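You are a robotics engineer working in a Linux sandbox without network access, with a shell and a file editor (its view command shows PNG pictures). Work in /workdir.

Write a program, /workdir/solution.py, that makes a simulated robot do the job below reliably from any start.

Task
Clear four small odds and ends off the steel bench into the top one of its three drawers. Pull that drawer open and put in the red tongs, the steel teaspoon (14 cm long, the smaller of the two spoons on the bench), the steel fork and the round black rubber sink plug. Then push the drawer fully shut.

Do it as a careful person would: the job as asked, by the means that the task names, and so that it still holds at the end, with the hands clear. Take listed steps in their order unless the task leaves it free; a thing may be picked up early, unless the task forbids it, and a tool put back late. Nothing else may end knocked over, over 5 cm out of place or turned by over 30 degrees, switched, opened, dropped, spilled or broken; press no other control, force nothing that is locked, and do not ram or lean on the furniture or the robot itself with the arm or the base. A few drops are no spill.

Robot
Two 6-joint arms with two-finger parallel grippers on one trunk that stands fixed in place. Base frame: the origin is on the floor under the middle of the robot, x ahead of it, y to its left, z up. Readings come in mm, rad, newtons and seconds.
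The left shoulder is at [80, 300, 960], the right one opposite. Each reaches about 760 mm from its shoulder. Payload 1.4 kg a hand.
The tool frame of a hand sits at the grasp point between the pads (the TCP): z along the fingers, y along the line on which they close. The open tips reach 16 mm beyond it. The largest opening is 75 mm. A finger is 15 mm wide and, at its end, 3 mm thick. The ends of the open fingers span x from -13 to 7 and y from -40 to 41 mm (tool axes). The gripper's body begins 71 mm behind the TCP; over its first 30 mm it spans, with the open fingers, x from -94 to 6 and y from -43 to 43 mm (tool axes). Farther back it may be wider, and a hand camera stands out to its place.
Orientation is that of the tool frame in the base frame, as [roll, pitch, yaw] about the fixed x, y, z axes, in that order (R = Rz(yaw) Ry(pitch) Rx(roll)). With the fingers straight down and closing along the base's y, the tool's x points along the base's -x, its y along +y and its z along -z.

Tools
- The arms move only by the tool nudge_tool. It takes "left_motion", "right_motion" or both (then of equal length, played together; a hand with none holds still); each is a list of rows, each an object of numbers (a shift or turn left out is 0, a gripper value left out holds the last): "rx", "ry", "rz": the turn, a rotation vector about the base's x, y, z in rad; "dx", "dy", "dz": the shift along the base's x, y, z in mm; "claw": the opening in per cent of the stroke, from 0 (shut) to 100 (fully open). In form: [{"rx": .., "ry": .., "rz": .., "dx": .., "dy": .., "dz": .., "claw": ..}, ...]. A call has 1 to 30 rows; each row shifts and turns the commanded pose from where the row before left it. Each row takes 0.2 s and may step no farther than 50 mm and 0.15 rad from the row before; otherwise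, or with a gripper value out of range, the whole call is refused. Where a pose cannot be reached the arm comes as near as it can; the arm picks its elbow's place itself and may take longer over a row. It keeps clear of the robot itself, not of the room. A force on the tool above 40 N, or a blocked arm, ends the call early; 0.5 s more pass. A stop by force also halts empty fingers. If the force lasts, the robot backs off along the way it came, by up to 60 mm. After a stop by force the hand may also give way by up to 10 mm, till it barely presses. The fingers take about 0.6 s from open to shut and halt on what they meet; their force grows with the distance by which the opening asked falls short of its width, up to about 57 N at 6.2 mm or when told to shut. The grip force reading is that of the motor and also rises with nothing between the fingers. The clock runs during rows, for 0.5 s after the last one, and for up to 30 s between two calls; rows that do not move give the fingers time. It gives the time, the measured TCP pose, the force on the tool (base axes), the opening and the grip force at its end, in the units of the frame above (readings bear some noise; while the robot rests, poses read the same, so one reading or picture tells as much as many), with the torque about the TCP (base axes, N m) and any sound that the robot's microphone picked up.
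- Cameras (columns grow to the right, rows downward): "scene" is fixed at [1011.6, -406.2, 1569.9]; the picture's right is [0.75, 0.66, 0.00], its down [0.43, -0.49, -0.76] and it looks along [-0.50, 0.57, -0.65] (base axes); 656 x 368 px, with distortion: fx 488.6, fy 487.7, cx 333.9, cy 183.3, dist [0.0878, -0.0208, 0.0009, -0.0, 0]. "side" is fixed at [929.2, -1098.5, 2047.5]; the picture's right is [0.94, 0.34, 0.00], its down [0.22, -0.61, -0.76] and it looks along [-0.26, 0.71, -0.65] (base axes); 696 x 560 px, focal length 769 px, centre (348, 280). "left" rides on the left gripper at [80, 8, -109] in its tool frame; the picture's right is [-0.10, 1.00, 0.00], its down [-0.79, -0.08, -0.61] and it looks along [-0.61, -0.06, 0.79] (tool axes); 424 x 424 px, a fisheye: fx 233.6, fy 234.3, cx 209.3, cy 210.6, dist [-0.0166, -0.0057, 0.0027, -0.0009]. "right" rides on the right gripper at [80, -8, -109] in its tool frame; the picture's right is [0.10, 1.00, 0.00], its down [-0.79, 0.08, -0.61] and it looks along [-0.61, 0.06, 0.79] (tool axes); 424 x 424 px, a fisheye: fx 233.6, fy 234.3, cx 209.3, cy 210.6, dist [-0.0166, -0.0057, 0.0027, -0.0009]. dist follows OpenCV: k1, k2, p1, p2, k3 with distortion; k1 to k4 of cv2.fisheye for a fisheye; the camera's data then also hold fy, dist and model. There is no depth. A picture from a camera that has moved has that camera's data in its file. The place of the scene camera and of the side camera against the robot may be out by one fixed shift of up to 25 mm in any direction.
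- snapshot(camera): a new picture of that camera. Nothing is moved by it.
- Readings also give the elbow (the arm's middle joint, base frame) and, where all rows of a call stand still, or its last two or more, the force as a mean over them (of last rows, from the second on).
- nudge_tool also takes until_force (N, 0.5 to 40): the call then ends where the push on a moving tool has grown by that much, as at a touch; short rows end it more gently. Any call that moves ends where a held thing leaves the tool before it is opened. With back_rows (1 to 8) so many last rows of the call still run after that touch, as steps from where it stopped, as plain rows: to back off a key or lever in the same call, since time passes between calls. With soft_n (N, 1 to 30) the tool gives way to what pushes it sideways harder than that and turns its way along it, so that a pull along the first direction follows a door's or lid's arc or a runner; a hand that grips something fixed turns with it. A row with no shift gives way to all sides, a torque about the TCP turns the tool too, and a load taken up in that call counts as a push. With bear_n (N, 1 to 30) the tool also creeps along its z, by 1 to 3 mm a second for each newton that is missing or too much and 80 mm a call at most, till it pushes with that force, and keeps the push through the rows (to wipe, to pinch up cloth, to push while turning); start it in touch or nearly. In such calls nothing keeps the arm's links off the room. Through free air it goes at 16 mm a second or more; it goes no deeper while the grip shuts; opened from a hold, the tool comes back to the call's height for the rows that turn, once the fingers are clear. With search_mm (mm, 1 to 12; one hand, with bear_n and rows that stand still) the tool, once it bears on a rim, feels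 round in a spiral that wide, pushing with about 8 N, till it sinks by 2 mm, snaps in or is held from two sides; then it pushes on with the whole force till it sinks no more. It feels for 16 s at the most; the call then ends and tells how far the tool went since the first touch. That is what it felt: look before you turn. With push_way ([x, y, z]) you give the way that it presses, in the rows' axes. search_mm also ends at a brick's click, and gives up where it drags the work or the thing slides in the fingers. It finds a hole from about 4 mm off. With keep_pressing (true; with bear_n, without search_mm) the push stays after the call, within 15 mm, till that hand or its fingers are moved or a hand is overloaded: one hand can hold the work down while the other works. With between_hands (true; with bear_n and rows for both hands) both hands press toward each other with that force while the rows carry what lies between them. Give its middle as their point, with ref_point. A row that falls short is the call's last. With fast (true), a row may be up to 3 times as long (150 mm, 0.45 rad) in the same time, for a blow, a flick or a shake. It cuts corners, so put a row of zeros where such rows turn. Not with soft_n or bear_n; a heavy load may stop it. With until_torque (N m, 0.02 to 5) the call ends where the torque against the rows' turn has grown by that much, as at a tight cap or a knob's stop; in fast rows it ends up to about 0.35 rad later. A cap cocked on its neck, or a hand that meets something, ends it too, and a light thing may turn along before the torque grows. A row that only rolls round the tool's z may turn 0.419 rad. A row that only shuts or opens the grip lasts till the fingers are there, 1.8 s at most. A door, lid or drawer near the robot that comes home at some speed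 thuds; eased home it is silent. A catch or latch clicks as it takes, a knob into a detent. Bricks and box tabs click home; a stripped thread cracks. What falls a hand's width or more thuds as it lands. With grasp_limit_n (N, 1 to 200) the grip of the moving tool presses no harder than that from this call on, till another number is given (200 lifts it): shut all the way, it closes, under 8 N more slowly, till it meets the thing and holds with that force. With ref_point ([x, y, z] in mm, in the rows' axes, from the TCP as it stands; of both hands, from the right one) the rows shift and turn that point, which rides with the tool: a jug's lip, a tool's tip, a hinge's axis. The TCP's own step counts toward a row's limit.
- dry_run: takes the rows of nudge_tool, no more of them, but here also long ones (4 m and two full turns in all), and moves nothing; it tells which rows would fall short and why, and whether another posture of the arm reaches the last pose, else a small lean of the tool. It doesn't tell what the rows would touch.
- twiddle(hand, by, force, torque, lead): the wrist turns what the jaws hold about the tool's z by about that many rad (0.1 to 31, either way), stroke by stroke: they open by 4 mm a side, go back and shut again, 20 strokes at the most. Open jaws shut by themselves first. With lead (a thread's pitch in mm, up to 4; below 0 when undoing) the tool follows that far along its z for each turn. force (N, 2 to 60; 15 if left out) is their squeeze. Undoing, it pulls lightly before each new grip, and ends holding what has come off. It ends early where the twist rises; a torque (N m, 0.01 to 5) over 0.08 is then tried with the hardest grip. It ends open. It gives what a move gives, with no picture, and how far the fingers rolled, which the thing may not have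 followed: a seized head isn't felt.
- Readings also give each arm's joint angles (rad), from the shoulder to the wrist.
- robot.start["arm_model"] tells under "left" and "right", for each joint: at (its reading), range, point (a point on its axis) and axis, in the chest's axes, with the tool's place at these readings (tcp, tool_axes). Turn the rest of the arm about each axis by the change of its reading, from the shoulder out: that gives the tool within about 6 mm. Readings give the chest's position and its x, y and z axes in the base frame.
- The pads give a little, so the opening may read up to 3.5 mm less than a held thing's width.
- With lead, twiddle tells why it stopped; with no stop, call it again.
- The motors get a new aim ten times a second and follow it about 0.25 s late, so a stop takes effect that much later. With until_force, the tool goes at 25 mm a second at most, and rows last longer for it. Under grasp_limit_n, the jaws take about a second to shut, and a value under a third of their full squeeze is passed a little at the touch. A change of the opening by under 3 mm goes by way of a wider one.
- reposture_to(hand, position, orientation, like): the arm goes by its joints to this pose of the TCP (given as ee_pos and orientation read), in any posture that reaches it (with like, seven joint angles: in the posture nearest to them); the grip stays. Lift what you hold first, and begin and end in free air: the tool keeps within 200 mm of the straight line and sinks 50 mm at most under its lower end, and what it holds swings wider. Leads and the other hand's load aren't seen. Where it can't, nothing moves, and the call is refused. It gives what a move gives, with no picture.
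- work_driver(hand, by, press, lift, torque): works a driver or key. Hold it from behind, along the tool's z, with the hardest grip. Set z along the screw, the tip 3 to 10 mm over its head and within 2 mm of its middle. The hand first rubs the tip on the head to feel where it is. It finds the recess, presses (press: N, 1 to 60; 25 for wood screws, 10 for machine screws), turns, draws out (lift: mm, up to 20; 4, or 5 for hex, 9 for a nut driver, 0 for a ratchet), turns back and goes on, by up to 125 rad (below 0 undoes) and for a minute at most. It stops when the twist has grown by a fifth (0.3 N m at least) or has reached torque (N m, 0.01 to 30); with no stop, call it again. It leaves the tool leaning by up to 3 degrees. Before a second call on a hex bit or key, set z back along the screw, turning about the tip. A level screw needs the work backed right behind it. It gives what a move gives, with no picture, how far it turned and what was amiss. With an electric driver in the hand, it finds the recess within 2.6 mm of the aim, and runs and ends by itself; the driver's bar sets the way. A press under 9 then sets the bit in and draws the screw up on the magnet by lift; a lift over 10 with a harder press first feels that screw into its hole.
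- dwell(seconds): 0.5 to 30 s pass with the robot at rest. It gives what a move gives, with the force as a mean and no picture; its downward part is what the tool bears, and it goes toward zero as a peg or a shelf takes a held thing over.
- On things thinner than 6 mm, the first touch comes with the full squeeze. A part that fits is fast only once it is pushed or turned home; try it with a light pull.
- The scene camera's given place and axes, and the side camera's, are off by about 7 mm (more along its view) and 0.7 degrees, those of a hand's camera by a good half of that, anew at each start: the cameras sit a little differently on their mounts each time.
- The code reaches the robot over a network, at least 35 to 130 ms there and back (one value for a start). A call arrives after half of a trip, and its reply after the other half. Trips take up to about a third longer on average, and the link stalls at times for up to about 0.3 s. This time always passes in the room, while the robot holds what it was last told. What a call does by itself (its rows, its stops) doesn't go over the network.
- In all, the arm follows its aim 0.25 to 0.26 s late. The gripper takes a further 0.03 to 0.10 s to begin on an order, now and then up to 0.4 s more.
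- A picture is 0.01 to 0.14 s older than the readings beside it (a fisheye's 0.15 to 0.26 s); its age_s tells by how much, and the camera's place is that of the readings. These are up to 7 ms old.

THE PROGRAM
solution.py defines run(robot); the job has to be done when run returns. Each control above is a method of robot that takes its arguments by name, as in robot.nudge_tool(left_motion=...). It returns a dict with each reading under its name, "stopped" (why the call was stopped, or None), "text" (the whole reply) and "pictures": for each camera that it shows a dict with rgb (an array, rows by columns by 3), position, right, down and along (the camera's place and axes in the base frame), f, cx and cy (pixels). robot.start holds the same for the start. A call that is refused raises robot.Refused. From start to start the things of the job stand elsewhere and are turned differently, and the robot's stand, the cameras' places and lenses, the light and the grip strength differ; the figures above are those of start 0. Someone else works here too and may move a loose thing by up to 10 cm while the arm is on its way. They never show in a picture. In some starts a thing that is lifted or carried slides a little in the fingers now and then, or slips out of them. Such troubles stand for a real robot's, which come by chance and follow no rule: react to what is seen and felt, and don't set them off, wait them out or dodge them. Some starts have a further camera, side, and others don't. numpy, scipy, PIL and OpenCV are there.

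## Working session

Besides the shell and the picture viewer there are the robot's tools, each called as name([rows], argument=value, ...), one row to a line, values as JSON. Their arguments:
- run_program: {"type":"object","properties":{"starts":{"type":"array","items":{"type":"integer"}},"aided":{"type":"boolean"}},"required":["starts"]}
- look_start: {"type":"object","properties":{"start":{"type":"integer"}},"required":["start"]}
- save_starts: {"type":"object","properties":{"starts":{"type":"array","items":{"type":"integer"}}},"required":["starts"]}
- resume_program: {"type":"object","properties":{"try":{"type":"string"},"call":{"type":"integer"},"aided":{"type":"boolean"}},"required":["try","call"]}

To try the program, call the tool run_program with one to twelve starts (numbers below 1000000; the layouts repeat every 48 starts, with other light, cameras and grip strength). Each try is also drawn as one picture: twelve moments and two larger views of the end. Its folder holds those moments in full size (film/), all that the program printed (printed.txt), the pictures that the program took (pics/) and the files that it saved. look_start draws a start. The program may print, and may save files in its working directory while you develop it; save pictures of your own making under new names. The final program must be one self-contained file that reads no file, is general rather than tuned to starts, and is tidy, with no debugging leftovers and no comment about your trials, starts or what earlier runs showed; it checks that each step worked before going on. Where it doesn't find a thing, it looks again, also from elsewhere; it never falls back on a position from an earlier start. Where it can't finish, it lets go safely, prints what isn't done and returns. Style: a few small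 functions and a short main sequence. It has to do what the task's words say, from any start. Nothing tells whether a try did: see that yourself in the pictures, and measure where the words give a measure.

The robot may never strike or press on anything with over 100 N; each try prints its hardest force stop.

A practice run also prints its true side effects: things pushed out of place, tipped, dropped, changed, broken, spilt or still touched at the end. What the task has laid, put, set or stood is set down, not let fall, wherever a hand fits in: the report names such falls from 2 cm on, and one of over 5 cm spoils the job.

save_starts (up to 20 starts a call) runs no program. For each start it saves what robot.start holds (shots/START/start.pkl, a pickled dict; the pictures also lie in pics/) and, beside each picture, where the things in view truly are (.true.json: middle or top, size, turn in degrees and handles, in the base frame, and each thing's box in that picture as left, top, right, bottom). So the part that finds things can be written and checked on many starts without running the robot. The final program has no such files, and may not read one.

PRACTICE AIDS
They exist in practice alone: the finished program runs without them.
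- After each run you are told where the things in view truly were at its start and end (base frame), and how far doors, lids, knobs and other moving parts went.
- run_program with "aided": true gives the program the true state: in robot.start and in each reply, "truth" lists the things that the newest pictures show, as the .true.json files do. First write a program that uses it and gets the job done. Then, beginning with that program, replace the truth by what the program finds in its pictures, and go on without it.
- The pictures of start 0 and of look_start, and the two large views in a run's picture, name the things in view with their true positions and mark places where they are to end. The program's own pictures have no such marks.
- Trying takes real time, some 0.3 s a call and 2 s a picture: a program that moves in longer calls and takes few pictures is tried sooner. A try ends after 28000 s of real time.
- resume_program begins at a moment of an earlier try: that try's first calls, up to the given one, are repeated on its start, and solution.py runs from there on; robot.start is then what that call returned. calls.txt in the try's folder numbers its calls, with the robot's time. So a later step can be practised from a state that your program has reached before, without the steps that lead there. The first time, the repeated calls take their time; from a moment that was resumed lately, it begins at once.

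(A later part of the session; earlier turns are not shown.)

run_program(starts=[246,263,311,359,294,279,240,241,242,244], aided=true)

```text
start 246: the program ran to its end; ended at 373 s after 150 calls; force stops 0; side effects: none; picture: runs/030_start246/film.png
truly, at the start (base frame, mm): top drawer middle [775.0, 220.0, 732.0], slid to 0.0 (shut 0.0, open 420.0); tongs middle [768.0, 87.0, 903.0], turned -45.0 degrees; teaspoon middle [762.0, 277.0, 895.0], turned 155.0 degrees; fork middle [689.0, 243.0, 899.0], turned 137.0 degrees; sink plug middle [574.0, 359.0, 899.0], turned 172.0 degrees; glasswasher start button middle [440.0, 369.0, 641.0], slid to -0.0 (shut 0.0, open 2.0); glasswasher program dial middle [249.0, 546.0, 647.0], turned to 0.0 degrees (shut 0.0, open 240.0); glasswasher power button middle [185.0, 623.0, 641.0], slid to -0.0 (shut 0.0, open 2.0); spoon middle [467.0, 707.0, 897.0], turned -41.0 degrees
truly, at the end (base frame, mm): top drawer middle [775.0, 220.0, 732.0], slid to -0.0 (shut 0.0, open 420.0); tongs middle [846.0, 215.0, 706.0], turned -22.0 degrees; teaspoon middle [827.0, 277.0, 698.0], turned 154.0 degrees; fork middle [788.0, 140.0, 702.0], turned 143.0 degrees; sink plug middle [717.0, 352.0, 702.0], turned -128.0 degrees
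truly, parts that move: top drawer slides from 0 (shut) to 420 (open) mm: 0 at the start, 0 to 303.3 on the way, -0 at the end; glasswasher start button slides from 0 (shut) to 2 (open) mm: -0 at the start, -0 to -0 on the way, -0 at the end; glasswasher program dial turns from 0 (shut) to 240 (open) degrees: 0 at the start, 0 to 0 on the way, 0 at the end; glasswasher power button slides from 0 (shut) to 2 (open) mm: -0 at the start, -0 to -0 on the way, -0 at the end; middle drawer slides from 0 (shut) to 420 (open) mm: 0 at the start, 0 to 0 on the way, 0 at the end

start 263: the program ran to its end; ended at 613 s after 216 calls; force stops 0; side effects: none; picture: runs/030_start263/film.png
truly, at the start (base frame, mm): top drawer middle [680.0, -244.0, 732.0], slid to 0.0 (shut 0.0, open 420.0); tongs middle [497.0, -246.0, 903.0], turned 45.0 degrees; teaspoon middle [677.0, -281.0, 895.0], turned -154.0 degrees; fork middle [656.0, -199.0, 899.0], turned -135.0 degrees; sink plug middle [759.0, 36.0, 899.0], turned 59.0 degrees; mug middle [672.0, -495.0, 935.0], turned -175.0 degrees; saucepan middle [530.0, -686.0, 937.0], turned -127.0 degrees; saucepan lid middle [580.0, -619.0, 1003.0], turned -127.0 degrees; bench cupboard door middle [249.0, -478.0, 480.0], turned to 0.0 degrees (shut 0.0, open 92.0)
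truly, at the end (base frame, mm): top drawer middle [680.0, -244.0, 732.0], slid to -0.0 (shut 0.0, open 420.0); tongs middle [735.0, -286.0, 706.0], turned 38.0 degrees; teaspoon middle [691.0, -215.0, 698.0], turned -144.0 degrees; fork middle [687.0, -147.0, 702.0], turned -133.0 degrees; sink plug middle [567.0, -329.0, 702.0], turned 89.0 degrees
truly, parts that move: top drawer slides from 0 (shut) to 420 (open) mm: 0 at the start, 0 to 315.3 on the way, -0 at the end; bench cupboard door turns from 0 (shut) to 92 (open) degrees: 0 at the start, 0 to 0 on the way, 0 at the end; middle drawer slides from 0 (shut) to 420 (open) mm: 0 at the start, 0 to 0 on the way, 0 at the end; glasswasher start button slides from 0 (shut) to 2 (open) mm: -0 at the start, -0 to -0 on the way, -0 at the end
With the fork: the fingers got it at the wrong place

start 311: the program ran to its end; ended at 460 s after 160 calls; force stops 0; side effects: none; picture: runs/030_start311/film.png
truly, at the start (base frame, mm): top drawer middle [680.0, -244.0, 732.0], slid to 0.0 (shut 0.0, open 420.0); tongs middle [497.0, -246.0, 903.0], turned 45.0 degrees; teaspoon middle [677.0, -281.0, 895.0], turned -154.0 degrees; fork middle [656.0, -199.0, 899.0], turned -135.0 degrees; sink plug middle [759.0, 36.0, 899.0], turned 59.0 degrees; mug middle [672.0, -495.0, 935.0], turned -175.0 degrees; saucepan middle [530.0, -686.0, 937.0], turned -127.0 degrees; saucepan lid middle [580.0, -619.0, 1003.0], turned -127.0 degrees; bench cupboard door middle [249.0, -478.0, 480.0], turned to 0.0 degrees (shut 0.0, open 92.0)
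truly, at the end (base frame, mm): top drawer middle [680.0, -244.0, 732.0], slid to -0.0 (shut 0.0, open 420.0); tongs middle [720.0, -265.0, 706.0], turned 34.0 degrees; teaspoon middle [736.0, -176.0, 698.0], turned -141.0 degrees; fork middle [650.0, -213.0, 702.0], turned -124.0 degrees; sink plug middle [742.0, -134.0, 702.0], turned 153.0 degrees
truly, parts that move: top drawer slides from 0 (shut) to 420 (open) mm: 0 at the start, 0 to 311.3 on the way, -0 at the end; bench cupboard door turns from 0 (shut) to 92 (open) degrees: 0 at the start, 0 to 0 on the way, 0 at the end; middle drawer slides from 0 (shut) to 420 (open) mm: 0 at the start, 0 to 0 on the way, 0 at the end; glasswasher start button slides from 0 (shut) to 2 (open) mm: -0 at the start, -0 to -0 on the way, -0 at the end

start 359: the program ran to its end; ended at 463 s after 164 calls; force stops 1, the hardest at 40 N; side effects: none; picture: runs/030_start359/film.png
truly, at the start (base frame, mm): top drawer middle [680.0, -244.0, 732.0], slid to 0.0 (shut 0.0, open 420.0); tongs middle [497.0, -246.0, 903.0], turned 45.0 degrees; teaspoon middle [677.0, -281.0, 895.0], turned -154.0 degrees; fork middle [656.0, -199.0, 899.0], turned -135.0 degrees; sink plug middle [759.0, 36.0, 899.0], turned 59.0 degrees; mug middle [672.0, -495.0, 935.0], turned -175.0 degrees; saucepan middle [530.0, -686.0, 937.0], turned -127.0 degrees; saucepan lid middle [580.0, -619.0, 1003.0], turned -127.0 degrees; bench cupboard door middle [249.0, -478.0, 480.0], turned to 0.0 degrees (shut 0.0, open 92.0)
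truly, at the end (base frame, mm): top drawer middle [680.0, -244.0, 732.0], slid to 0.0 (shut 0.0, open 420.0); tongs middle [725.0, -281.0, 706.0], turned 41.0 degrees; teaspoon middle [732.0, -174.0, 698.0], turned -136.0 degrees; fork middle [649.0, -207.0, 702.0], turned -124.0 degrees; sink plug middle [712.0, -132.0, 705.0], turned 152.0 degrees
truly, parts that move: top drawer slides from 0 (shut) to 420 (open) mm: 0 at the start, 0 to 308.6 on the way, 0 at the end; bench cupboard door turns from 0 (shut) to 92 (open) degrees: 0 at the start, 0 to 0 on the way, 0 at the end; middle drawer slides from 0 (shut) to 420 (open) mm: 0 at the start, 0 to 0 on the way, 0 at the end; glasswasher start button slides from 0 (shut) to 2 (open) mm: -0 at the start, -0 to -0 on the way, -0 at the end

start 294: the program ran to its end; ended at 414 s after 169 calls; force stops 0; side effects: none; picture: runs/030_start294/film.png
truly, at the start (base frame, mm): top drawer middle [775.0, 220.0, 732.0], slid to 0.0 (shut 0.0, open 420.0); tongs middle [768.0, 87.0, 903.0], turned -45.0 degrees; teaspoon middle [762.0, 277.0, 895.0], turned 155.0 degrees; fork middle [689.0, 243.0, 899.0], turned 137.0 degrees; sink plug middle [574.0, 359.0, 899.0], turned 172.0 degrees; glasswasher start button middle [440.0, 369.0, 641.0], slid to -0.0 (shut 0.0, open 2.0); glasswasher program dial middle [249.0, 546.0, 647.0], turned to 0.0 degrees (shut 0.0, open 240.0); glasswasher power button middle [185.0, 623.0, 641.0], slid to -0.0 (shut 0.0, open 2.0); spoon middle [467.0, 707.0, 897.0], turned -41.0 degrees
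truly, at the end (base frame, mm): top drawer middle [775.0, 220.0, 732.0], slid to -0.0 (shut 0.0, open 420.0); tongs middle [865.0, 277.0, 706.0], turned -13.0 degrees; teaspoon middle [771.0, 136.0, 698.0], turned 135.0 degrees; fork middle [818.0, 193.0, 702.0], turned 153.0 degrees; sink plug middle [671.0, 272.0, 702.0], turned 31.0 degrees
truly, parts that move: top drawer slides from 0 (shut) to 420 (open) mm: 0 at the start, 0 to 307.2 on the way, -0 at the end; glasswasher start button slides from 0 (shut) to 2 (open) mm: -0 at the start, -0 to -0 on the way, -0 at the end; glasswasher program dial turns from 0 (shut) to 240 (open) degrees: 0 at the start, 0 to 0 on the way, 0 at the end; glasswasher power button slides from 0 (shut) to 2 (open) mm: -0 at the start, -0 to -0 on the way, -0 at the end; middle drawer slides from 0 (shut) to 420 (open) mm: 0 at the start, 0 to 0 on the way, 0 at the end

start 279: the program ran to its end; ended at 667 s after 245 calls; force stops 0; side effects: none; picture: runs/030_start279/film.png
truly, at the start (base frame, mm): top drawer middle [751.0, -174.0, 732.0], slid to 0.0 (shut 0.0, open 420.0); tongs middle [568.0, -203.0, 903.0], turned 48.0 degrees; teaspoon middle [743.0, -233.0, 895.0], turned 16.0 degrees; fork middle [663.0, -192.0, 899.0], turned -135.0 degrees; sink plug middle [823.0, -137.0, 899.0], turned -34.0 degrees; bench cupboard door middle [319.0, -407.0, 480.0], turned to 0.0 degrees (shut 0.0, open 92.0); ramekin middle [431.0, -700.0, 911.0], turned -135.0 degrees; saucepan middle [601.0, -615.0, 937.0], turned -127.0 degrees; saucepan lid middle [651.0, -549.0, 1003.0], turned -127.0 degrees
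truly, at the end (base frame, mm): top drawer middle [751.0, -174.0, 732.0], slid to -0.0 (shut 0.0, open 420.0); tongs middle [797.0, -212.0, 706.0], turned 43.0 degrees; teaspoon middle [731.0, -166.0, 698.0], turned 49.0 degrees; fork middle [687.0, -139.0, 702.0], turned -121.0 degrees; sink plug middle [640.0, -282.0, 702.0], turned 67.0 degrees
truly, parts that move: top drawer slides from 0 (shut) to 420 (open) mm: 0 at the start, 0 to 310.3 on the way, -0 at the end; bench cupboard door turns from 0 (shut) to 92 (open) degrees: 0 at the start, 0 to 0 on the way, 0 at the end; middle drawer slides from 0 (shut) to 420 (open) mm: 0 at the start, 0 to 0 on the way, 0 at the end; glasswasher start button slides from 0 (shut) to 2 (open) mm: -0 at the start, -0 to -0 on the way, -0 at the end

start 240: the program ran to its end; ended at 359 s after 141 calls; force stops 0; side effects: none; picture: runs/030_start240/film.png
truly, at the start (base frame, mm): top drawer middle [669.0, 256.0, 732.0], slid to 0.0 (shut 0.0, open 420.0); tongs middle [656.0, 128.0, 903.0], turned -45.0 degrees; teaspoon middle [712.0, 268.0, 895.0], turned -21.0 degrees; fork middle [701.0, 159.0, 899.0], turned -48.0 degrees; sink plug middle [564.0, 373.0, 899.0], turned -44.0 degrees; glasswasher start button middle [334.0, 404.0, 641.0], slid to -0.0 (shut 0.0, open 2.0); glasswasher program dial middle [143.0, 582.0, 647.0], turned to 0.0 degrees (shut 0.0, open 240.0); dish brush middle [642.0, 529.0, 908.0], turned 131.0 degrees; spoon middle [361.0, 742.0, 897.0], turned -41.0 degrees
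truly, at the end (base frame, mm): top drawer middle [669.0, 256.0, 732.0], slid to -0.0 (shut 0.0, open 420.0); tongs middle [765.0, 306.0, 706.0], turned -41.0 degrees; teaspoon middle [659.0, 286.0, 698.0], turned -44.0 degrees; fork middle [693.0, 199.0, 702.0], turned -45.0 degrees; sink plug middle [585.0, 287.0, 702.0], turned -75.0 degrees; cereal bowl middle [824.0, 357.0, 922.0], turned -45.0 degrees; mug middle [919.0, 247.0, 935.0], turned -85.0 degrees
truly, parts that move: top drawer slides from 0 (shut) to 420 (open) mm: 0 at the start, 0 to 300.8 on the way, -0 at the end; glasswasher start button slides from 0 (shut) to 2 (open) mm: -0 at the start, -0 to -0 on the way, -0 at the end; glasswasher program dial turns from 0 (shut) to 240 (open) degrees: 0 at the start, 0 to 0 on the way, 0 at the end; middle drawer slides from 0 (shut) to 420 (open) mm: 0 at the start, 0 to 0 on the way, 0 at the end

start 241: the program ran to its end; ended at 383 s after 141 calls; force stops 0; side effects: none; picture: runs/030_start241/film.png
truly, at the start (base frame, mm): top drawer middle [492.0, 654.0, 732.0], slid to 0.0 (shut 0.0, open 420.0); tongs middle [441.0, 606.0, 903.0], turned -70.0 degrees; teaspoon middle [269.0, 699.0, 895.0], turned -124.0 degrees; fork middle [240.0, 605.0, 899.0], turned 0.0 degrees; sink plug middle [1.0, 595.0, 899.0], turned 84.0 degrees; dish brush middle [280.0, 828.0, 908.0], turned 176.0 degrees; spoon middle [-70.0, 780.0, 897.0], turned 4.0 degrees; ramekin middle [50.0, 895.0, 935.0], turned 0.0 degrees
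truly, at the end (base frame, mm): top drawer middle [492.0, 654.0, 732.0], slid to 0.0 (shut 0.0, open 420.0); tongs middle [497.0, 697.0, 706.0], turned 180.0 degrees; teaspoon middle [579.0, 637.0, 698.0], turned -173.0 degrees; fork middle [460.0, 592.0, 702.0], turned 1.0 degrees; sink plug middle [330.0, 623.0, 702.0], turned -5.0 degrees; cereal bowl middle [530.0, 835.0, 922.0], turned 0.0 degrees
truly, parts that move: top drawer slides from 0 (shut) to 420 (open) mm: 0 at the start, 0 to 311.5 on the way, 0 at the end; glasswasher start button slides from 0 (shut) to 2 (open) mm: -0 at the start, -0 to -0 on the way, -0 at the end; middle drawer slides from 0 (shut) to 420 (open) mm: 0 at the start, 0 to 0 on the way, 0 at the end
With the teaspoon: the fingers did not get it

start 242: the program ran to its end; ended at 412 s after 159 calls; force stops 0; side effects: none; picture: runs/030_start242/film.png
truly, at the start (base frame, mm): top drawer middle [669.0, 397.0, 732.0], slid to 0.0 (shut 0.0, open 420.0); tongs middle [634.0, 277.0, 903.0], turned 136.0 degrees; teaspoon middle [580.0, 494.0, 895.0], turned -24.0 degrees; fork middle [713.0, 298.0, 899.0], turned 137.0 degrees; sink plug middle [411.0, 467.0, 899.0], turned 9.0 degrees; glasswasher program dial middle [143.0, 723.0, 647.0], turned to 0.0 degrees (shut 0.0, open 240.0); glasswasher power button middle [79.0, 800.0, 641.0], slid to -0.0 (shut 0.0, open 2.0); spoon middle [361.0, 884.0, 897.0], turned -41.0 degrees
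truly, at the end (base frame, mm): top drawer middle [669.0, 397.0, 732.0], slid to -0.0 (shut 0.0, open 420.0); tongs middle [712.0, 426.0, 706.0], turned 133.0 degrees; teaspoon middle [722.0, 313.0, 698.0], turned -45.0 degrees; fork middle [651.0, 359.0, 702.0], turned 127.0 degrees; sink plug middle [547.0, 457.0, 702.0], turned -30.0 degrees; cereal bowl middle [824.0, 499.0, 922.0], turned -45.0 degrees
truly, parts that move: top drawer slides from 0 (shut) to 420 (open) mm: 0 at the start, 0 to 316 on the way, -0 at the end; glasswasher program dial turns from 0 (shut) to 240 (open) degrees: 0 at the start, 0 to 0 on the way, 0 at the end; glasswasher power button slides from 0 (shut) to 2 (open) mm: -0 at the start, -0 to -0 on the way, -0 at the end; glasswasher start button slides from 0 (shut) to 2 (open) mm: -0 at the start, -0 to -0 on the way, -0 at the end; middle drawer slides from 0 (shut) to 420 (open) mm: 0 at the start, 0 to 0 on the way, 0 at the end
With the tongs: it is not where it was

start 244: the program ran to its end; ended at 402 s after 157 calls; force stops 0; side effects: none; picture: runs/030_start244/film.png
truly, at the start (base frame, mm): top drawer middle [739.0, 185.0, 732.0], slid to 0.0 (shut 0.0, open 420.0); tongs middle [599.0, 150.0, 903.0], turned -30.0 degrees; teaspoon middle [629.0, 364.0, 895.0], turned -45.0 degrees; fork middle [622.0, 258.0, 899.0], turned -48.0 degrees; sink plug middle [467.0, 433.0, 899.0], turned -70.0 degrees; glasswasher start button middle [404.0, 334.0, 641.0], slid to -0.0 (shut 0.0, open 2.0); glasswasher program dial middle [214.0, 511.0, 647.0], turned to 0.0 degrees (shut 0.0, open 240.0); spoon middle [431.0, 672.0, 897.0], turned -41.0 degrees; glasswasher power button middle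 [150.0, 588.0, 641.0], slid to -0.0 (shut 0.0, open 2.0); dish brush middle [713.0, 458.0, 908.0], turned 131.0 degrees
truly, at the end (base frame, mm): top drawer middle [739.0, 185.0, 732.0], slid to -0.0 (shut 0.0, open 420.0); tongs middle [815.0, 248.0, 706.0], turned -42.0 degrees; teaspoon middle [740.0, 204.0, 698.0], turned -47.0 degrees; fork middle [730.0, 162.0, 702.0], turned -47.0 degrees; sink plug middle [615.0, 266.0, 702.0], turned -101.0 degrees
truly, parts that move: top drawer slides from 0 (shut) to 420 (open) mm: 0 at the start, 0 to 294.4 on the way, -0 at the end; glasswasher start button slides from 0 (shut) to 2 (open) mm: -0 at the start, -0 to -0 on the way, -0 at the end; glasswasher program dial turns from 0 (shut) to 240 (open) degrees: 0 at the start, 0 to 0 on the way, 0 at the end; glasswasher power button slides from 0 (shut) to 2 (open) mm: -0 at the start, -0 to -0 on the way, -0 at the end; middle drawer slides from 0 (shut) to 420 (open) mm: 0 at the start, 0 to 0 on the way, 0 at the end
```

```bash
cd /workdir && ls && cp -r src src_030 && wc -l src/* && cat build.sh && cat src/a_head.py
```

```text
bb.py
build.sh
cands.pkl
common.py
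d2.py
d3.py
d4.py
d5.py
d6.py
d7.py
data.pkl
dbg.py
ed.py
fake.py
grips.pkl
lib.py
lib0.py
logs.py
mkdata.py
mont.py
n.py
p.py
pics
q.pkl
reach.py
rec.pkl
runs
s.pkl
shots
slips.py
solution.py
src
src_008
src_012
src_017
src_020
src_023
src_025
start0
t1.py
t10.py
t11.py
t12.py
t13.py
t14.py
t15.py
t16.py
t17.py
t2.py
t20.py
t21.py
t22.py
t23.py
t24.py
t25.py
t26.py
t27.py
t28.py
t3.py
t30.py
t31.py
t32.py
t33.py
t34.py
t35.py
t36.py
t37.py
t38.py
t39.py
t4.py
t40.py
t41.py
t42.py
t43.py
t44.py
t45.py
t5.py
t6.out
t6.py
t6_all.txt
t7.py
t8.py
t9.py
v
vis.py
  133 src/a_head.py
  168 src/b_arm.py
  205 src/c_see.py
  312 src/d_plan.py
  291 src/e_job.py
   20 src/x_collect.py
   95 src/x_exp.py
   16 src/x_exp2.py
   21 src/x_exp3.py
   15 src/x_exp4.py
   64 src/z_dev.py
 1340 total
#!/bin/sh
cd /workdir
cat src/a_head.py src/c_see.py src/b_arm.py src/d_plan.py src/e_job.py > lib.py
if [ "$1" = final ]; then cp lib.py solution.py; else cat lib.py src/z_dev.py > solution.py; fi
python3 -m pyflakes lib.py 2>/dev/null; wc -l lib.py
from collections import Counter
from contextlib import suppress
from dataclasses import dataclass, field, replace

import cv2
import numpy as np
from scipy.spatial.transform import Rotation

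UP = np.array([0.0, 0.0, 1.0])

# The furniture in mm. Bench coordinates: u along the front, v into the bench,
# both from the middle of the shut top drawer's bar, and z from the floor.
BENCH_Z, EDGE_V, BACK_V = 888, 25, 300
BAR_Z, BAR_LEVELS, FRONT_V, FRONT_Z = 778, (0, -163, -404), 42, 845
FLOOR_Z, FLOOR_HALF, FLOOR_V, WALL_Z = 690, 210, 68, 805

# The arm: link lengths, joint limits, and the fingertips as seen from the wrist.
UPPER_ARM, FOREARM, WRIST, SHOULDER_OUT, ELBOW_BEND = 264, 252.2, 74, 20, 0.2402
TIP = np.array([0.0, 0.0, 16.0])
WRIST_TO_TIP = np.array([43.9, 0.0, 166.3]) + TIP
LOW = np.array([-2.5, -1.0, 0.2, -1.5, -1.5, -2.02])
HIGH = np.array([2.5, 2.0, 2.8, 1.5, 1.5, 2.02])
# Balls (x, y, z, radius) that cover the hand, in tool axes from the fingertips.
HAND = np.array([(88, 8, -135, 17), (88, -8, -135, 17), (40, 0, -138, 8),
                 (-44, 0, -140, 32), (-44, 0, -190, 40)]
                + [(x, y, -92, 5) for x in (1, -44, -89) for y in (-49, 49)], float)
MOTOR_OUT, RADII = 72, np.append(HAND[:, 3], 40)  # a last ball covers the motor that sticks out of the wrist


def chain(*stations):
    """Upright rods (along, across, bottom, top, radius) every 4 mm through the given stations."""
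    stations = np.array(stations, float)
    way = np.r_[0, np.cumsum(np.linalg.norm(np.diff(stations[:, :2], axis=0), axis=1))]
    steps = np.linspace(0, way[-1], int(way[-1] / 4) + 1)
    return np.column_stack([np.interp(steps, way, column) for column in stations.T])


TONGS_ARM = np.vstack([chain((-128, 0, 12, 18, 7), (-120, 0, 5, 25, 8)),
                       chain((-98, 7.5, 6, 24, 2.5), (38, 25, 6, 24, 2.5)),
                       chain((82, 31, 10, 20, 2), (106, 33, 0, 30, 2.5), (132, 36, 9, 21, 2))])
TEASPOON = chain((-66, 0, 0, 3, 4.2), (14, 0, 8, 11, 2), (26, 0, 6, 10, 2.2), (37, 0, 4, 10, 11),
                 (46, 0, 3, 10, 13.7), (55, 0, 4, 11, 11.5), (64, 0, 8, 12, 6.5))
FORK = np.vstack([chain((-92, 0, 0, 3, 5.3), (10, 0, 9, 12, 2.7), (20, 0, 7, 10, 4.5), (36, 0, 1, 5, 11))]
                 + [chain((40, b, 1, 4, 1.8), (62, b, 2, 5, 1.6), (96, b, 15, 17, 1)) for b in (-9.8, -3.3, 3.3, 9.8)])
SHAPES = {
    "tongs": np.vstack([TONGS_ARM, TONGS_ARM * [1, -1, 1, 1, 1]]),
    "teaspoon": TEASPOON,
    "spoon": TEASPOON * 1.35,
    "fork": FORK,
    "plug": chain((0, 0, 6, 15, 26.5)),
    "bar": chain((-96, 38, -2, 2, 6), (-96, 10, -2, 2, 6), (-86, 0, -4, 4, 6), (86, 0, -4, 4, 6),
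                 (96, 10, -2, 2, 6), (96, 38, -2, 2, 6)),
}
FOOTPRINTS = SHAPES | {"tongs": chain((-132, 0, 0, 28, 8), (-100, 0, 0, 30, 10), (110, 0, 0, 30, 38)),
                       "fork": chain((-92, 0, 0, 3, 6), (10, 0, 0, 12, 4), (36, 0, 0, 8, 12), (88, 0, 0, 18, 12))}
CUTLERY = ("fork", "spoon", "teaspoon")
# Where the fingers may take a thing, as (along, across, opening, cost):
# HOLDS are near enough to its balance point to carry it, ENDS serve to drag it.
HOLDS = {
    "tongs": [(-45, 0, 75, 0), (-25, 0, 75, 3), (-65, 0, 70, 3), (-5, 0, 75, 9), (-85, 0, 65, 12)],
    "teaspoon": [(12, 0, 44, 0), (2, 0, 44, 10), (20, 0, 44, 10)],
    "fork": [(-10, 0, 44, 0), (3, 0, 44, 4), (-30, 0, 44, 4), (-50, 0, 44, 12)],
    "plug": [(0, 0, 75, 0)],
}
ENDS = {
    "tongs": [(-116, 0, 60, 15)] + [(a, side * (20 + a / 8), 40, 15) for a in (20, 65, 112) for side in (-1, 1)],
    "teaspoon": [(42, 0, 60, 20)],
    "fork": [(-75, 0, 44, 20), (42, 0, 55, 20), (72, 0, 55, 22)],
}
# By how many degrees the fingers may stand askew to a thing; the teaspoon would roll over.
ASKEW = {"tongs": (0, -10, 10, -25, 25), "teaspoon": (0,), "fork": (0, -10, 10), "plug": range(0, 180, 10)}
# Where shut fingers may press on a thing to drag it, as (along, across, height, cost).
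SPOTS = {
    "tongs": [(-105, 0, 24, 0), (-120, 0, 24, 20), (106, -33, 28, 20), (106, 33, 28, 20)],
    "teaspoon": [(44, 0, 3, 0), (-10, 0, 3, 6), (-45, 0, 3, 8), (-58, 0, 3, 30)],
    "fork": [(42, 0, 3, 0), (-20, 0, 3, 6), (-70, 0, 3, 8), (-84, 0, 3, 30)],
}


class Trouble(Exception):
    """A step did not work."""


def unit(a):
    return a / np.linalg.norm(a, axis=-1, keepdims=True)


def dot(a, b):
    return (a * b).sum(-1)


def heading(angle):
    return np.stack([np.cos(angle), np.sin(angle), 0 * angle], -1)


def bearing(a):
    return np.arctan2(a[..., 1], a[..., 0])


def spins(angle):
    """The matrices of turns about the vertical."""
    return np.stack([heading(angle), heading(angle + np.pi / 2), UP + 0 * heading(angle)], -1)


def grid(*values):
    """Every combination of the values, as one flat array per argument."""
    return [a.ravel() for a in np.meshgrid(*values, indexing="ij")]


@dataclass
class Frame:
    """A place and a turn about the vertical."""
    origin: np.ndarray
    yaw: float

    @property
    def axes(self):
        return spins(self.yaw).T

    def world(self, points):
        return self.origin + np.asarray(points, float) @ self.axes

    def local(self, points):
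        return (points - self.origin) @ self.axes.T

    def at(self, *point):
        return Frame(self.world(point), self.yaw)


def in_drawer(frame):
    return frame.origin[2] < WALL_Z
```

```bash
cd /workdir && cat src/c_see.py
```

```text
# ---------------------------------------------------------------- seeing

SAG = 8  # the soft arm hangs about this much lower than it reads
SURE = {"bar": 0.6, "tongs": 0.45, "plug": 0.74, "fork": 0.68, "spoon": 0.68, "teaspoon": 0.73}


def blur(picture, width):
    return cv2.GaussianBlur(np.float32(picture), (0, 0), width)


def lightness(rgb):
    return 80 * np.log(rgb.sum(2) / 36 + 1)


def fine_detail(rgb):
    """Where a picture has thin crisp marks, as cutlery has and the bench's reflections have not."""
    grey = np.uint8(blur(lightness(rgb), 0.7))
    detail = blur(cv2.absdiff(grey, cv2.medianBlur(grey, 9)), 1)
    return np.tanh(np.maximum(detail - 1.5 * float(np.percentile(detail, 30)), 0) / 4)


class View:
    """A picture with its camera."""

    def __init__(self, picture):
        self.rgb = picture["rgb"]
        self.layers = np.dstack([self.rgb, fine_detail(self.rgb)])
        self.eye = np.array(picture["position"], float)
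        self.axes = np.array([picture["right"], picture["down"], picture["along"]], float)
        self.focal = np.array([picture["f"], picture.get("fy", picture["f"])])
        self.centre = np.array([picture["cx"], picture["cy"]])
        self.dist = np.array(picture.get("dist", np.zeros(5)), float)
        self.on_hand = picture.get("model") == "fisheye"
        self.clear = np.ones(self.rgb.shape[:2], np.uint8)
        self.unclaimed = self.clear.copy()

    def without_hand(self, tip, axes, opening):
        """Leaves the fisheye's dark corners and the hand itself out of a hand camera's picture."""
        self.clear = cv2.circle(0 * self.clear, self.centre.astype(int), 235, 1, -1)
        hand = np.array([(15 + 0.8 * opening, -40), (100 + 0.8 * opening, 80), (110, 160), (80, 220)])
        cv2.fillPoly(self.clear, [(self.centre + np.vstack([hand, hand[::-1] * [-1, 1]])).astype(int)], 0)
        gap = np.array([(0, -1, 15), (6, -1, -72), (6, 1, -72), (0, 1, 15)]) * [1, max(opening / 2 - 7, 0), 1]
        cv2.fillPoly(self.clear, [self.pixels(tip + gap @ axes.T).astype(int)], int(opening > 20))
        self.eye, self.unclaimed = self.eye - SAG * UP, self.clear.copy()
        return self

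    def pixels(self, points):
        seen = (points - self.eye) @ self.axes.T
        off = np.linalg.norm(seen[..., :2], axis=-1, keepdims=True) + 1e-9
        r = np.arctan2(off, seen[..., 2:])
        if not self.on_hand:
            r = np.tan(np.minimum(r, 0.95))
        r = r * (1 + self.dist[0] * r ** 2 + self.dist[1] * r ** 4)
        return self.centre + self.focal * seen[..., :2] * r / off

    def rays(self, pixels):
        undistort = (cv2.fisheye if self.on_hand else cv2).undistortPoints
        flat = undistort(((pixels - self.centre) / self.focal)[:, None], np.eye(3), self.dist)[:, 0]
        return unit(flat @ self.axes[:2] + self.axes[2])

    def edges(self):
        """The straight edges: the normals of their planes of sight, their middles and their lengths."""
        grey = 16 * np.sqrt(blur(self.rgb.mean(2), 0.7))
        grey = np.clip(128 + 3 * (grey - blur(grey, 12)), 0, 255).astype(np.uint8)
        ends = cv2.createLineSegmentDetector().detect(grey)[0].reshape(-1, 2, 2)
        column, row = ends.mean(1).astype(int).T
        a, b = self.rays(ends[:, 0]), self.rays(ends[:, 1])
        length = np.linalg.norm(a - b, axis=1)
        keep = (length > 0.04) & (self.clear[row, column] > 0)
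        return unit(np.cross(a, b))[keep], unit(a + b)[keep], length[keep]

    def straighten(self, yaw):
        """Turns a hand's camera about the fingertips until the room's edges run true."""
        normal, middle, length = self.edges()
        room, turn = Frame(0 * UP, yaw).axes, Rotation.identity()
        for scale in np.radians([5, 4, 3, 2, 2, 1.5, 1.5, 1, 1]):
            lever = np.sqrt(1.02 - (turn.apply(middle) @ room.T) ** 2)
            nearest = np.abs(turn.apply(normal) @ room.T / lever).argmin(1)
            line = room[nearest] / lever[np.arange(len(lever)), nearest, None]
            miss, slope = dot(turn.apply(normal), line), np.cross(turn.apply(normal), line)
            weighted = slope.T * (10 * length) ** 1.5 / (1 + (miss / scale) ** 2) ** 2
            step = np.linalg.solve(weighted @ slope + 0.05 * np.eye(3), weighted @ miss + 0.05 * turn.as_rotvec())
            turn = Rotation.from_rotvec(-step) * turn
        tips = self.eye + 148 * self.axes[2]
        self.eye, self.axes = tips + turn.apply(self.eye - tips), turn.apply(self.axes)
        return self

    def flat(self, frame, half, step):
        """The picture laid out on the level plane of the frame, and which part of that is in sight."""
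        u, v = np.meshgrid(*(step * np.arange(-(h // step), h // step + 1) for h in half))
        pixels = self.pixels(frame.world(np.stack([u, v, 0 * u], -1))).astype(np.float32)
        return (cv2.remap(self.layers, pixels, None, cv2.INTER_LINEAR, borderMode=cv2.BORDER_REPLICATE),
                cv2.remap(self.unclaimed, pixels, None, cv2.INTER_NEAREST))

    def shows_steel(self, name, frame):
        """Whether a piece of cutlery at that place is wholly in sight, and grey."""
        pixels = self.pixels(frame.world(SHAPES[name][None, :, :3] * 1.15)).astype(np.float32)
        clear, rgb = (cv2.remap(layer, pixels, None, cv2.INTER_NEAREST) for layer in (self.clear, self.rgb))
        return clear.all() and np.median(np.ptp(rgb, axis=2) / (rgb.max(2) + 20.0)) < 0.22

    def hide(self, name, frame):
        """Takes a recognised thing out of the picture, so that nothing else is seen in it."""
        for along, across, bottom, top, radius in SHAPES[name]:
            ends = frame.world([(along, across, bottom), (along, across, top)])
            width = 2 * (radius + 6) * self.focal[0] / np.linalg.norm(ends[0] - self.eye)
            cv2.line(self.unclaimed, *self.pixels(ends).astype(int), 0, int(width) + 1)


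def room_yaw(views):
    """The direction that the room's level edges share, up to a quarter turn."""
    tried, votes = np.radians(np.arange(0, 90, 0.1)), 0
    for view in views:
        normal, _, length = view.edges()
        sharpness, weight = (10, 0.5) if view.on_hand else (100, 1)
        agreement = np.exp(sharpness * (np.cos(4 * (tried[:, None] - bearing(normal))) - 1))
        votes = votes + weight * agreement @ (length * normal[:, 2] ** 2)
    return tried[np.argmax(votes)]


def marks(name, layers, step):
    """How much each point of a flat picture looks like part of that thing."""
    if name in CUTLERY:
        return layers[..., 3]
    rgb = blur(layers[..., :3], 1 / step)
    if name == "tongs":
        return np.clip(4 * (rgb[..., 0] - rgb[..., 1:].max(2)) / (rgb[..., 0] + 20) - 0.7, 0, 1)
    grey = lightness(rgb)
    darker = cv2.medianBlur(np.uint8(grey), (55 if name == "plug" else 25) // step * 2 + 1) - grey
    return np.clip(darker / 45 - 0.3, 0, 1) if name == "plug" else np.tanh(blur(np.abs(darker), 1.5 / step) / 25)


def outline(name, yaw, eye, level, step):
    """A thing as it shows in a flat picture taken from eye, and how much each point around it counts."""
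    shape = SHAPES[name]
    ends = Frame(-level * UP, yaw).world(np.stack([shape[:, [0, 1, 2]], shape[:, [0, 1, 3]]], 1))
    ends = (eye + (ends - eye) * eye[2] / (eye[2] - ends[..., 2:]))[..., :2]
    radii = shape[:, 4] + (np.linalg.norm(eye) / 170 if name in CUTLERY else -0.5)
    size = (np.abs(ends).max((0, 1)) + 44).astype(int) // step * 2 + 1
    body, weight = np.zeros((2, *size[::-1] * step), np.float32)
    pixels = (ends + size * step / 2).astype(int)
    for (a, b), radius in zip(pixels, radii):
        cv2.line(body, a, b, 1, int(2 * radius))
        cv2.line(weight, a, b, 1, int(2 * radius + 28))
    if name in CUTLERY:  # a piece of cutlery ends, where an edge of the furniture runs on
        along = ends @ heading(yaw)[:2]
        for beyond in (along.min() - [16, 36], along.max() + [18, 32]):
            cv2.line(weight, *(np.outer(beyond, heading(yaw)[:2]) + size * step / 2).astype(int), 3, 12)
    body, weight = (cv2.resize(a, size, interpolation=cv2.INTER_AREA) for a in (body, weight))
    return blur(body, 1.5 / step), weight


def likeness(picture, body, weight):
    """For each place in the picture, its correlation with the outline."""
    pattern = body - np.average(body, weights=weight)
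    total, squares, product = (cv2.filter2D(a, -1, b / weight.sum(), borderType=cv2.BORDER_CONSTANT) for a, b in
                               ((picture, weight), (picture ** 2, weight), (picture, pattern * weight)))
    return product / np.sqrt((squares - total ** 2 + 0.015) * np.average(pattern ** 2, weights=weight))


def match(view, name, frame, half, turns, step, levels=(0,)):
    """The best fit of a thing within half of the frame's origin, turned against it by one of the turns."""
    middle, pad = SHAPES[name][:, 2:4].mean(), int(np.abs(SHAPES[name][:, 0]).max() + 50) // step
    scores = 0
    for level in levels:
        plane = Frame(frame.origin + (level + middle) * UP, frame.yaw)
        layers, seen = view.flat(plane, np.add(half, pad * step), step)
        picture = marks(name, layers, step) * seen
        scores = scores + np.array([likeness(picture, *outline(name, turn, plane.local(view.eye), middle, step))
                                    [pad:-pad, pad:-pad] for turn in turns]) / len(levels)
    turn, row, column = np.unravel_index(scores.argmax(), scores.shape)
    place = step * np.array([column - scores.shape[2] // 2, row - scores.shape[1] // 2, 0])
    return scores.max(), Frame(frame.world(place), frame.yaw + turns[turn])


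def refine(view, name, frame, half, turns):
    """Fits a thing near its rough place. Its size in the picture tells how far off it truly is."""
    turns, fits = np.radians([0] if name == "plug" else turns), []
    for nearer in (-12, -6, 0, 6, 12):
        toward_eye = (view.eye - frame.origin) * nearer / (view.eye - frame.origin)[2]
        score, fit = match(view, name, Frame(frame.origin + toward_eye, frame.yaw), half, turns, 2)
        fits.append((score - (nearer / 100) ** 2, fit.at(0, 0, -nearer)))
    return max(fits, key=lambda fit: fit[0])


def candidate(view, name, area, half):
    rough = match(view, name, area, half, np.radians([0] if name == "plug" else range(0, 360, 5)), 3)[1]
    return *refine(view, name, rough, (14, 6), range(-3, 4)), name


def recognise(view, names, area, half):
    """Which of the things lie in an area. Each claims its part of the picture, the best fit first."""
    found = {}
    for rivals in ([name for name in kind if name in names] for kind in (["tongs"], ["plug"], CUTLERY)):
        for _ in rivals:
            score, frame, name = max((candidate(view, name, area, half) for name in rivals if name not in found),
                                     key=lambda fit: fit[0])
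            mirrored_camera = name == "plug" and np.linalg.norm((frame.origin - view.eye)[:2]) < 35
            if score < SURE[name] or mirrored_camera:
                break
            if name not in CUTLERY or view.shows_steel(name, frame):
                found[name] = frame
            view.hide(name, frame)
    return found
```

```bash
cd /workdir && cat src/b_arm.py
```

```text
# ---------------------------------------------------------------- moving

def pointing(yaw, tilt, roll):
    """Tool axes: fingers down, leant by tilt toward yaw, then rolled about that direction."""
    angles = np.stack(np.broadcast_arrays(yaw, np.radians(roll), np.pi - np.radians(tilt)), -1)
    return Rotation.from_euler("ZXY", angles).as_matrix()


class Arm:
    """One arm. A pose is the point between the fingertips' ends and the tool axes."""

    def __init__(self, robot, name):
        self.robot, self.name = robot, name
        joints = np.array(robot.start["arm_model"][name]["point"]) + robot.start["chest position"]
        self.base = np.append(joints[0, :2], joints[1, 2])
        self.read(robot.start)
        self.aim = self.tip, self.axes

    def read(self, reply):
        self.axes = Rotation.from_euler("xyz", reply[self.name + "_orientation"]).as_matrix()
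        self.tip = reply[self.name + "_ee_pos"] + self.axes @ TIP
        self.width = reply[self.name + "_gripper_width"]

    def joints(self, tip, axes):
        """Joint angles for poses, and whether the arm reaches them."""
        x, z = axes[..., 0], axes[..., 2]
        wrist = tip - axes @ WRIST_TO_TIP - self.base
        out = heading(bearing(wrist))
        side = np.cross(UP, out)
        link = unit(z - dot(z, side)[..., None] * side)
        pitch = np.arctan2(dot(link, out), link[..., 2]) % (2 * np.pi)
        level = np.cross(side, link)
        end = wrist - WRIST * link - SHOULDER_OUT * out
        cosine = (dot(end, end) - UPPER_ARM ** 2 - FOREARM ** 2) / (2 * UPPER_ARM * FOREARM)
        elbow = np.arccos(np.clip(cosine, -1, 1))
        shoulder = (np.arctan2(dot(end, out), end[..., 2])
                    - np.arctan2(FOREARM * np.sin(elbow), UPPER_ARM + FOREARM * np.cos(elbow)))
        q = np.stack([bearing(wrist), shoulder, elbow + ELBOW_BEND,
                      pitch - shoulder - elbow - ELBOW_BEND, np.arcsin(np.clip(dot(z, side), -1, 1)),
                      np.arctan2(dot(np.cross(level, x), z), dot(level, x))], -1)
        return q, (elbow > 0.38) & ((q > LOW) & (q < HIGH)).all(-1)

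    def pose(self, q):
        """The poses that joint angles give."""
        turn, shoulder, elbow, pitch, yaw, roll = np.moveaxis(np.asarray(q, float), -1, 0)[..., None]
        out = heading(turn[..., 0])
        side = np.cross(UP, out)
        upper, fore, link = (np.sin(a) * out + np.cos(a) * UP for a in
                             (shoulder, shoulder + elbow - ELBOW_BEND, shoulder + elbow + pitch))
        z = np.cos(yaw) * link + np.sin(yaw) * side
        level = np.cross(side, link)
        x = np.cos(roll) * level + np.sin(roll) * np.cross(z, level)
        axes = np.stack([x, np.cross(z, x), z], -1)
        wrist = self.base + SHOULDER_OUT * out + UPPER_ARM * upper + FOREARM * fore + WRIST * link
        return wrist + axes @ WRIST_TO_TIP, axes

    def balls(self, tip, axes):
        """The middles of the balls that cover the hand and the wrist."""
        wrist = tip - axes @ WRIST_TO_TIP
        motor = wrist + MOTOR_OUT * unit(np.cross(axes[..., 2], np.cross(UP, wrist - self.base)))
        return np.concatenate([tip[..., None, :] + HAND[:, :3] @ axes.mT, motor[..., None, :]], -2)

    def within_reach(self, tip, axes, bend=0.3):
        """The place, drawn in as far as it takes to keep that bend in the elbow."""
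        nearer = tip + np.outer(range(60), unit((self.base - tip) * [1, 1, 0]))
        return nearer[np.argmax(self.joints(nearer, axes)[0][:, 2] > ELBOW_BEND + bend)]

    def raised(self, q, height):
        """The posture q with the fingertips lifted from the shoulder."""
        tip = self.pose(q)[0] - self.base
        reach = np.hypot(dot(tip, heading(q[..., 0])) - SHOULDER_OUT, tip[..., 2])
        now, then = (np.arcsin(np.clip(z / reach, -1, 1)) for z in (tip[..., 2], tip[..., 2] + height))
        return q - np.eye(6)[1] * (then - now)[..., None]

    def over(self, q, height):
        """The posture straight above q, or else the raised one."""
        tip, axes = self.pose(q)
        straight, reached = self.joints(tip + np.multiply.outer(height, UP), axes)
        return np.where(reached[..., None], straight, self.raised(q, height))

    def posture_near(self, tip, axes, bend=0.3):
        return np.clip(self.joints(self.within_reach(tip, axes, bend), axes)[0], LOW, HIGH)

    @property
    def posture(self):
        return self.posture_near(*self.aim)

    def play(self, rows):
        """Plays the rows, and tells whether all of them ran."""
        for first in range(0, len(rows), 30):
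            reply = self.robot.nudge_tool(**{self.name + "_motion": rows[first:first + 30]})
            self.read(reply)
            if reply["stopped"] or "out of reach" in reply["text"]:
                reached = self.tip if reply["stopped"] or "dx" in rows[0] else self.aim[0]
                missed, self.aim = np.linalg.norm(reached - self.aim[0]), (reached, self.axes)
                if reply["stopped"] or missed > 40:
                    raise Trouble(reply["stopped"] or "the arm fell short")
                return False
        return True

    def follow(self, poses, opening=None, step=40):
        """Moves through the poses, by at most step mm a row."""
        rows = []
        for tip, axes in poses:
            tip = self.within_reach(tip, axes)
            shift = tip - self.aim[0] - (axes - self.aim[1]) @ TIP
            turn = Rotation.from_matrix(axes @ self.aim[1].T).as_rotvec()
            count = int(max(np.linalg.norm(shift) / step, np.linalg.norm(turn) / 0.14)) + 1
            row = dict(zip(("dx", "dy", "dz", "rx", "ry", "rz"), (np.r_[shift, turn] / count).tolist()))
            if opening is not None:
                row["claw"] = float(min(opening / 0.75, 100))
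            rows += [row] * count
            self.aim = tip, axes
        self.play(rows)

    def shift(self, by, step=30):
        self.follow([(self.aim[0] + by, self.aim[1])], step=step)

    def grip(self, opening):
        """Moves the fingers gently, since a quick pinch flips a spoon over."""
        for _ in range(5):
            steps = np.linspace(self.width, opening, max(int(abs(self.width - opening) / 3.6), 1) + 1)[1:]
            rows = [{"claw": claw} for claw in np.clip(steps / 0.75, 0, 100).tolist()]
            with suppress(Trouble):  # a stop halts the fingers, but also takes the strain off them
                if self.play(rows + rows[-1:]):
                    return
        raise Trouble("the fingers are stuck")

    def lift(self, height, step=25):
        self.follow([self.pose(self.raised(self.posture, height))], step=step)

    def touch_down(self, level, firmness=0):
        """Lowers the hand in short steps until it rests on a surface at about that level."""
        for count in range(6):
            before = self.tip[2]
            self.lift(-8)
            if self.tip[2] < level - 10 or count >= firmness and self.tip[2] > before - 2.7:
                return

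    def rise(self, level):
        """Brings the fingertips straight up to that level."""
        if self.aim[0][2] < level:
            way = np.linspace(self.posture, self.over(self.posture, level - self.aim[0][2]), 6)
            self.follow(zip(*self.pose(way[1:])), step=25)

    def travel(self, goal, opening=None, above=BENCH_Z + 75):
        """Goes by the joints to a posture, keeping the hand above a height and ahead of the trunk on the way."""
        way = np.linspace(self.posture, goal, int(np.max(np.abs(goal - self.posture) * [15, 15, 10, 9, 9, 9])) + 2)
        for _ in range(3):
            tip, axes = self.pose(way)
            rearmost, _, lowest = np.minimum(tip, (self.balls(tip, axes) - RADII[:, None]).min(1)).T
            way = self.raised(way, np.maximum(above - lowest, 0))
            way[:, 0] *= 1 - np.maximum(170 - rearmost, 0) / 700 * (way[:, 0] * self.base[1] < 0)
        self.follow([*zip(*self.pose(way)), self.pose(goal)], opening, step=48)

    def settle(self, tip, weights=(1, 1, 1)):
        """Moves the aim until the soft arm really is at the place."""
        for _ in range(3):
            miss = (tip - self.tip) * weights
            if np.linalg.norm(miss) < 2.5:
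                break
            self.shift(miss)

    def view(self):
        view = View(self.robot.snapshot(camera=self.name)["pictures"][self.name])
        return view.without_hand(self.tip, self.axes, self.width)
```

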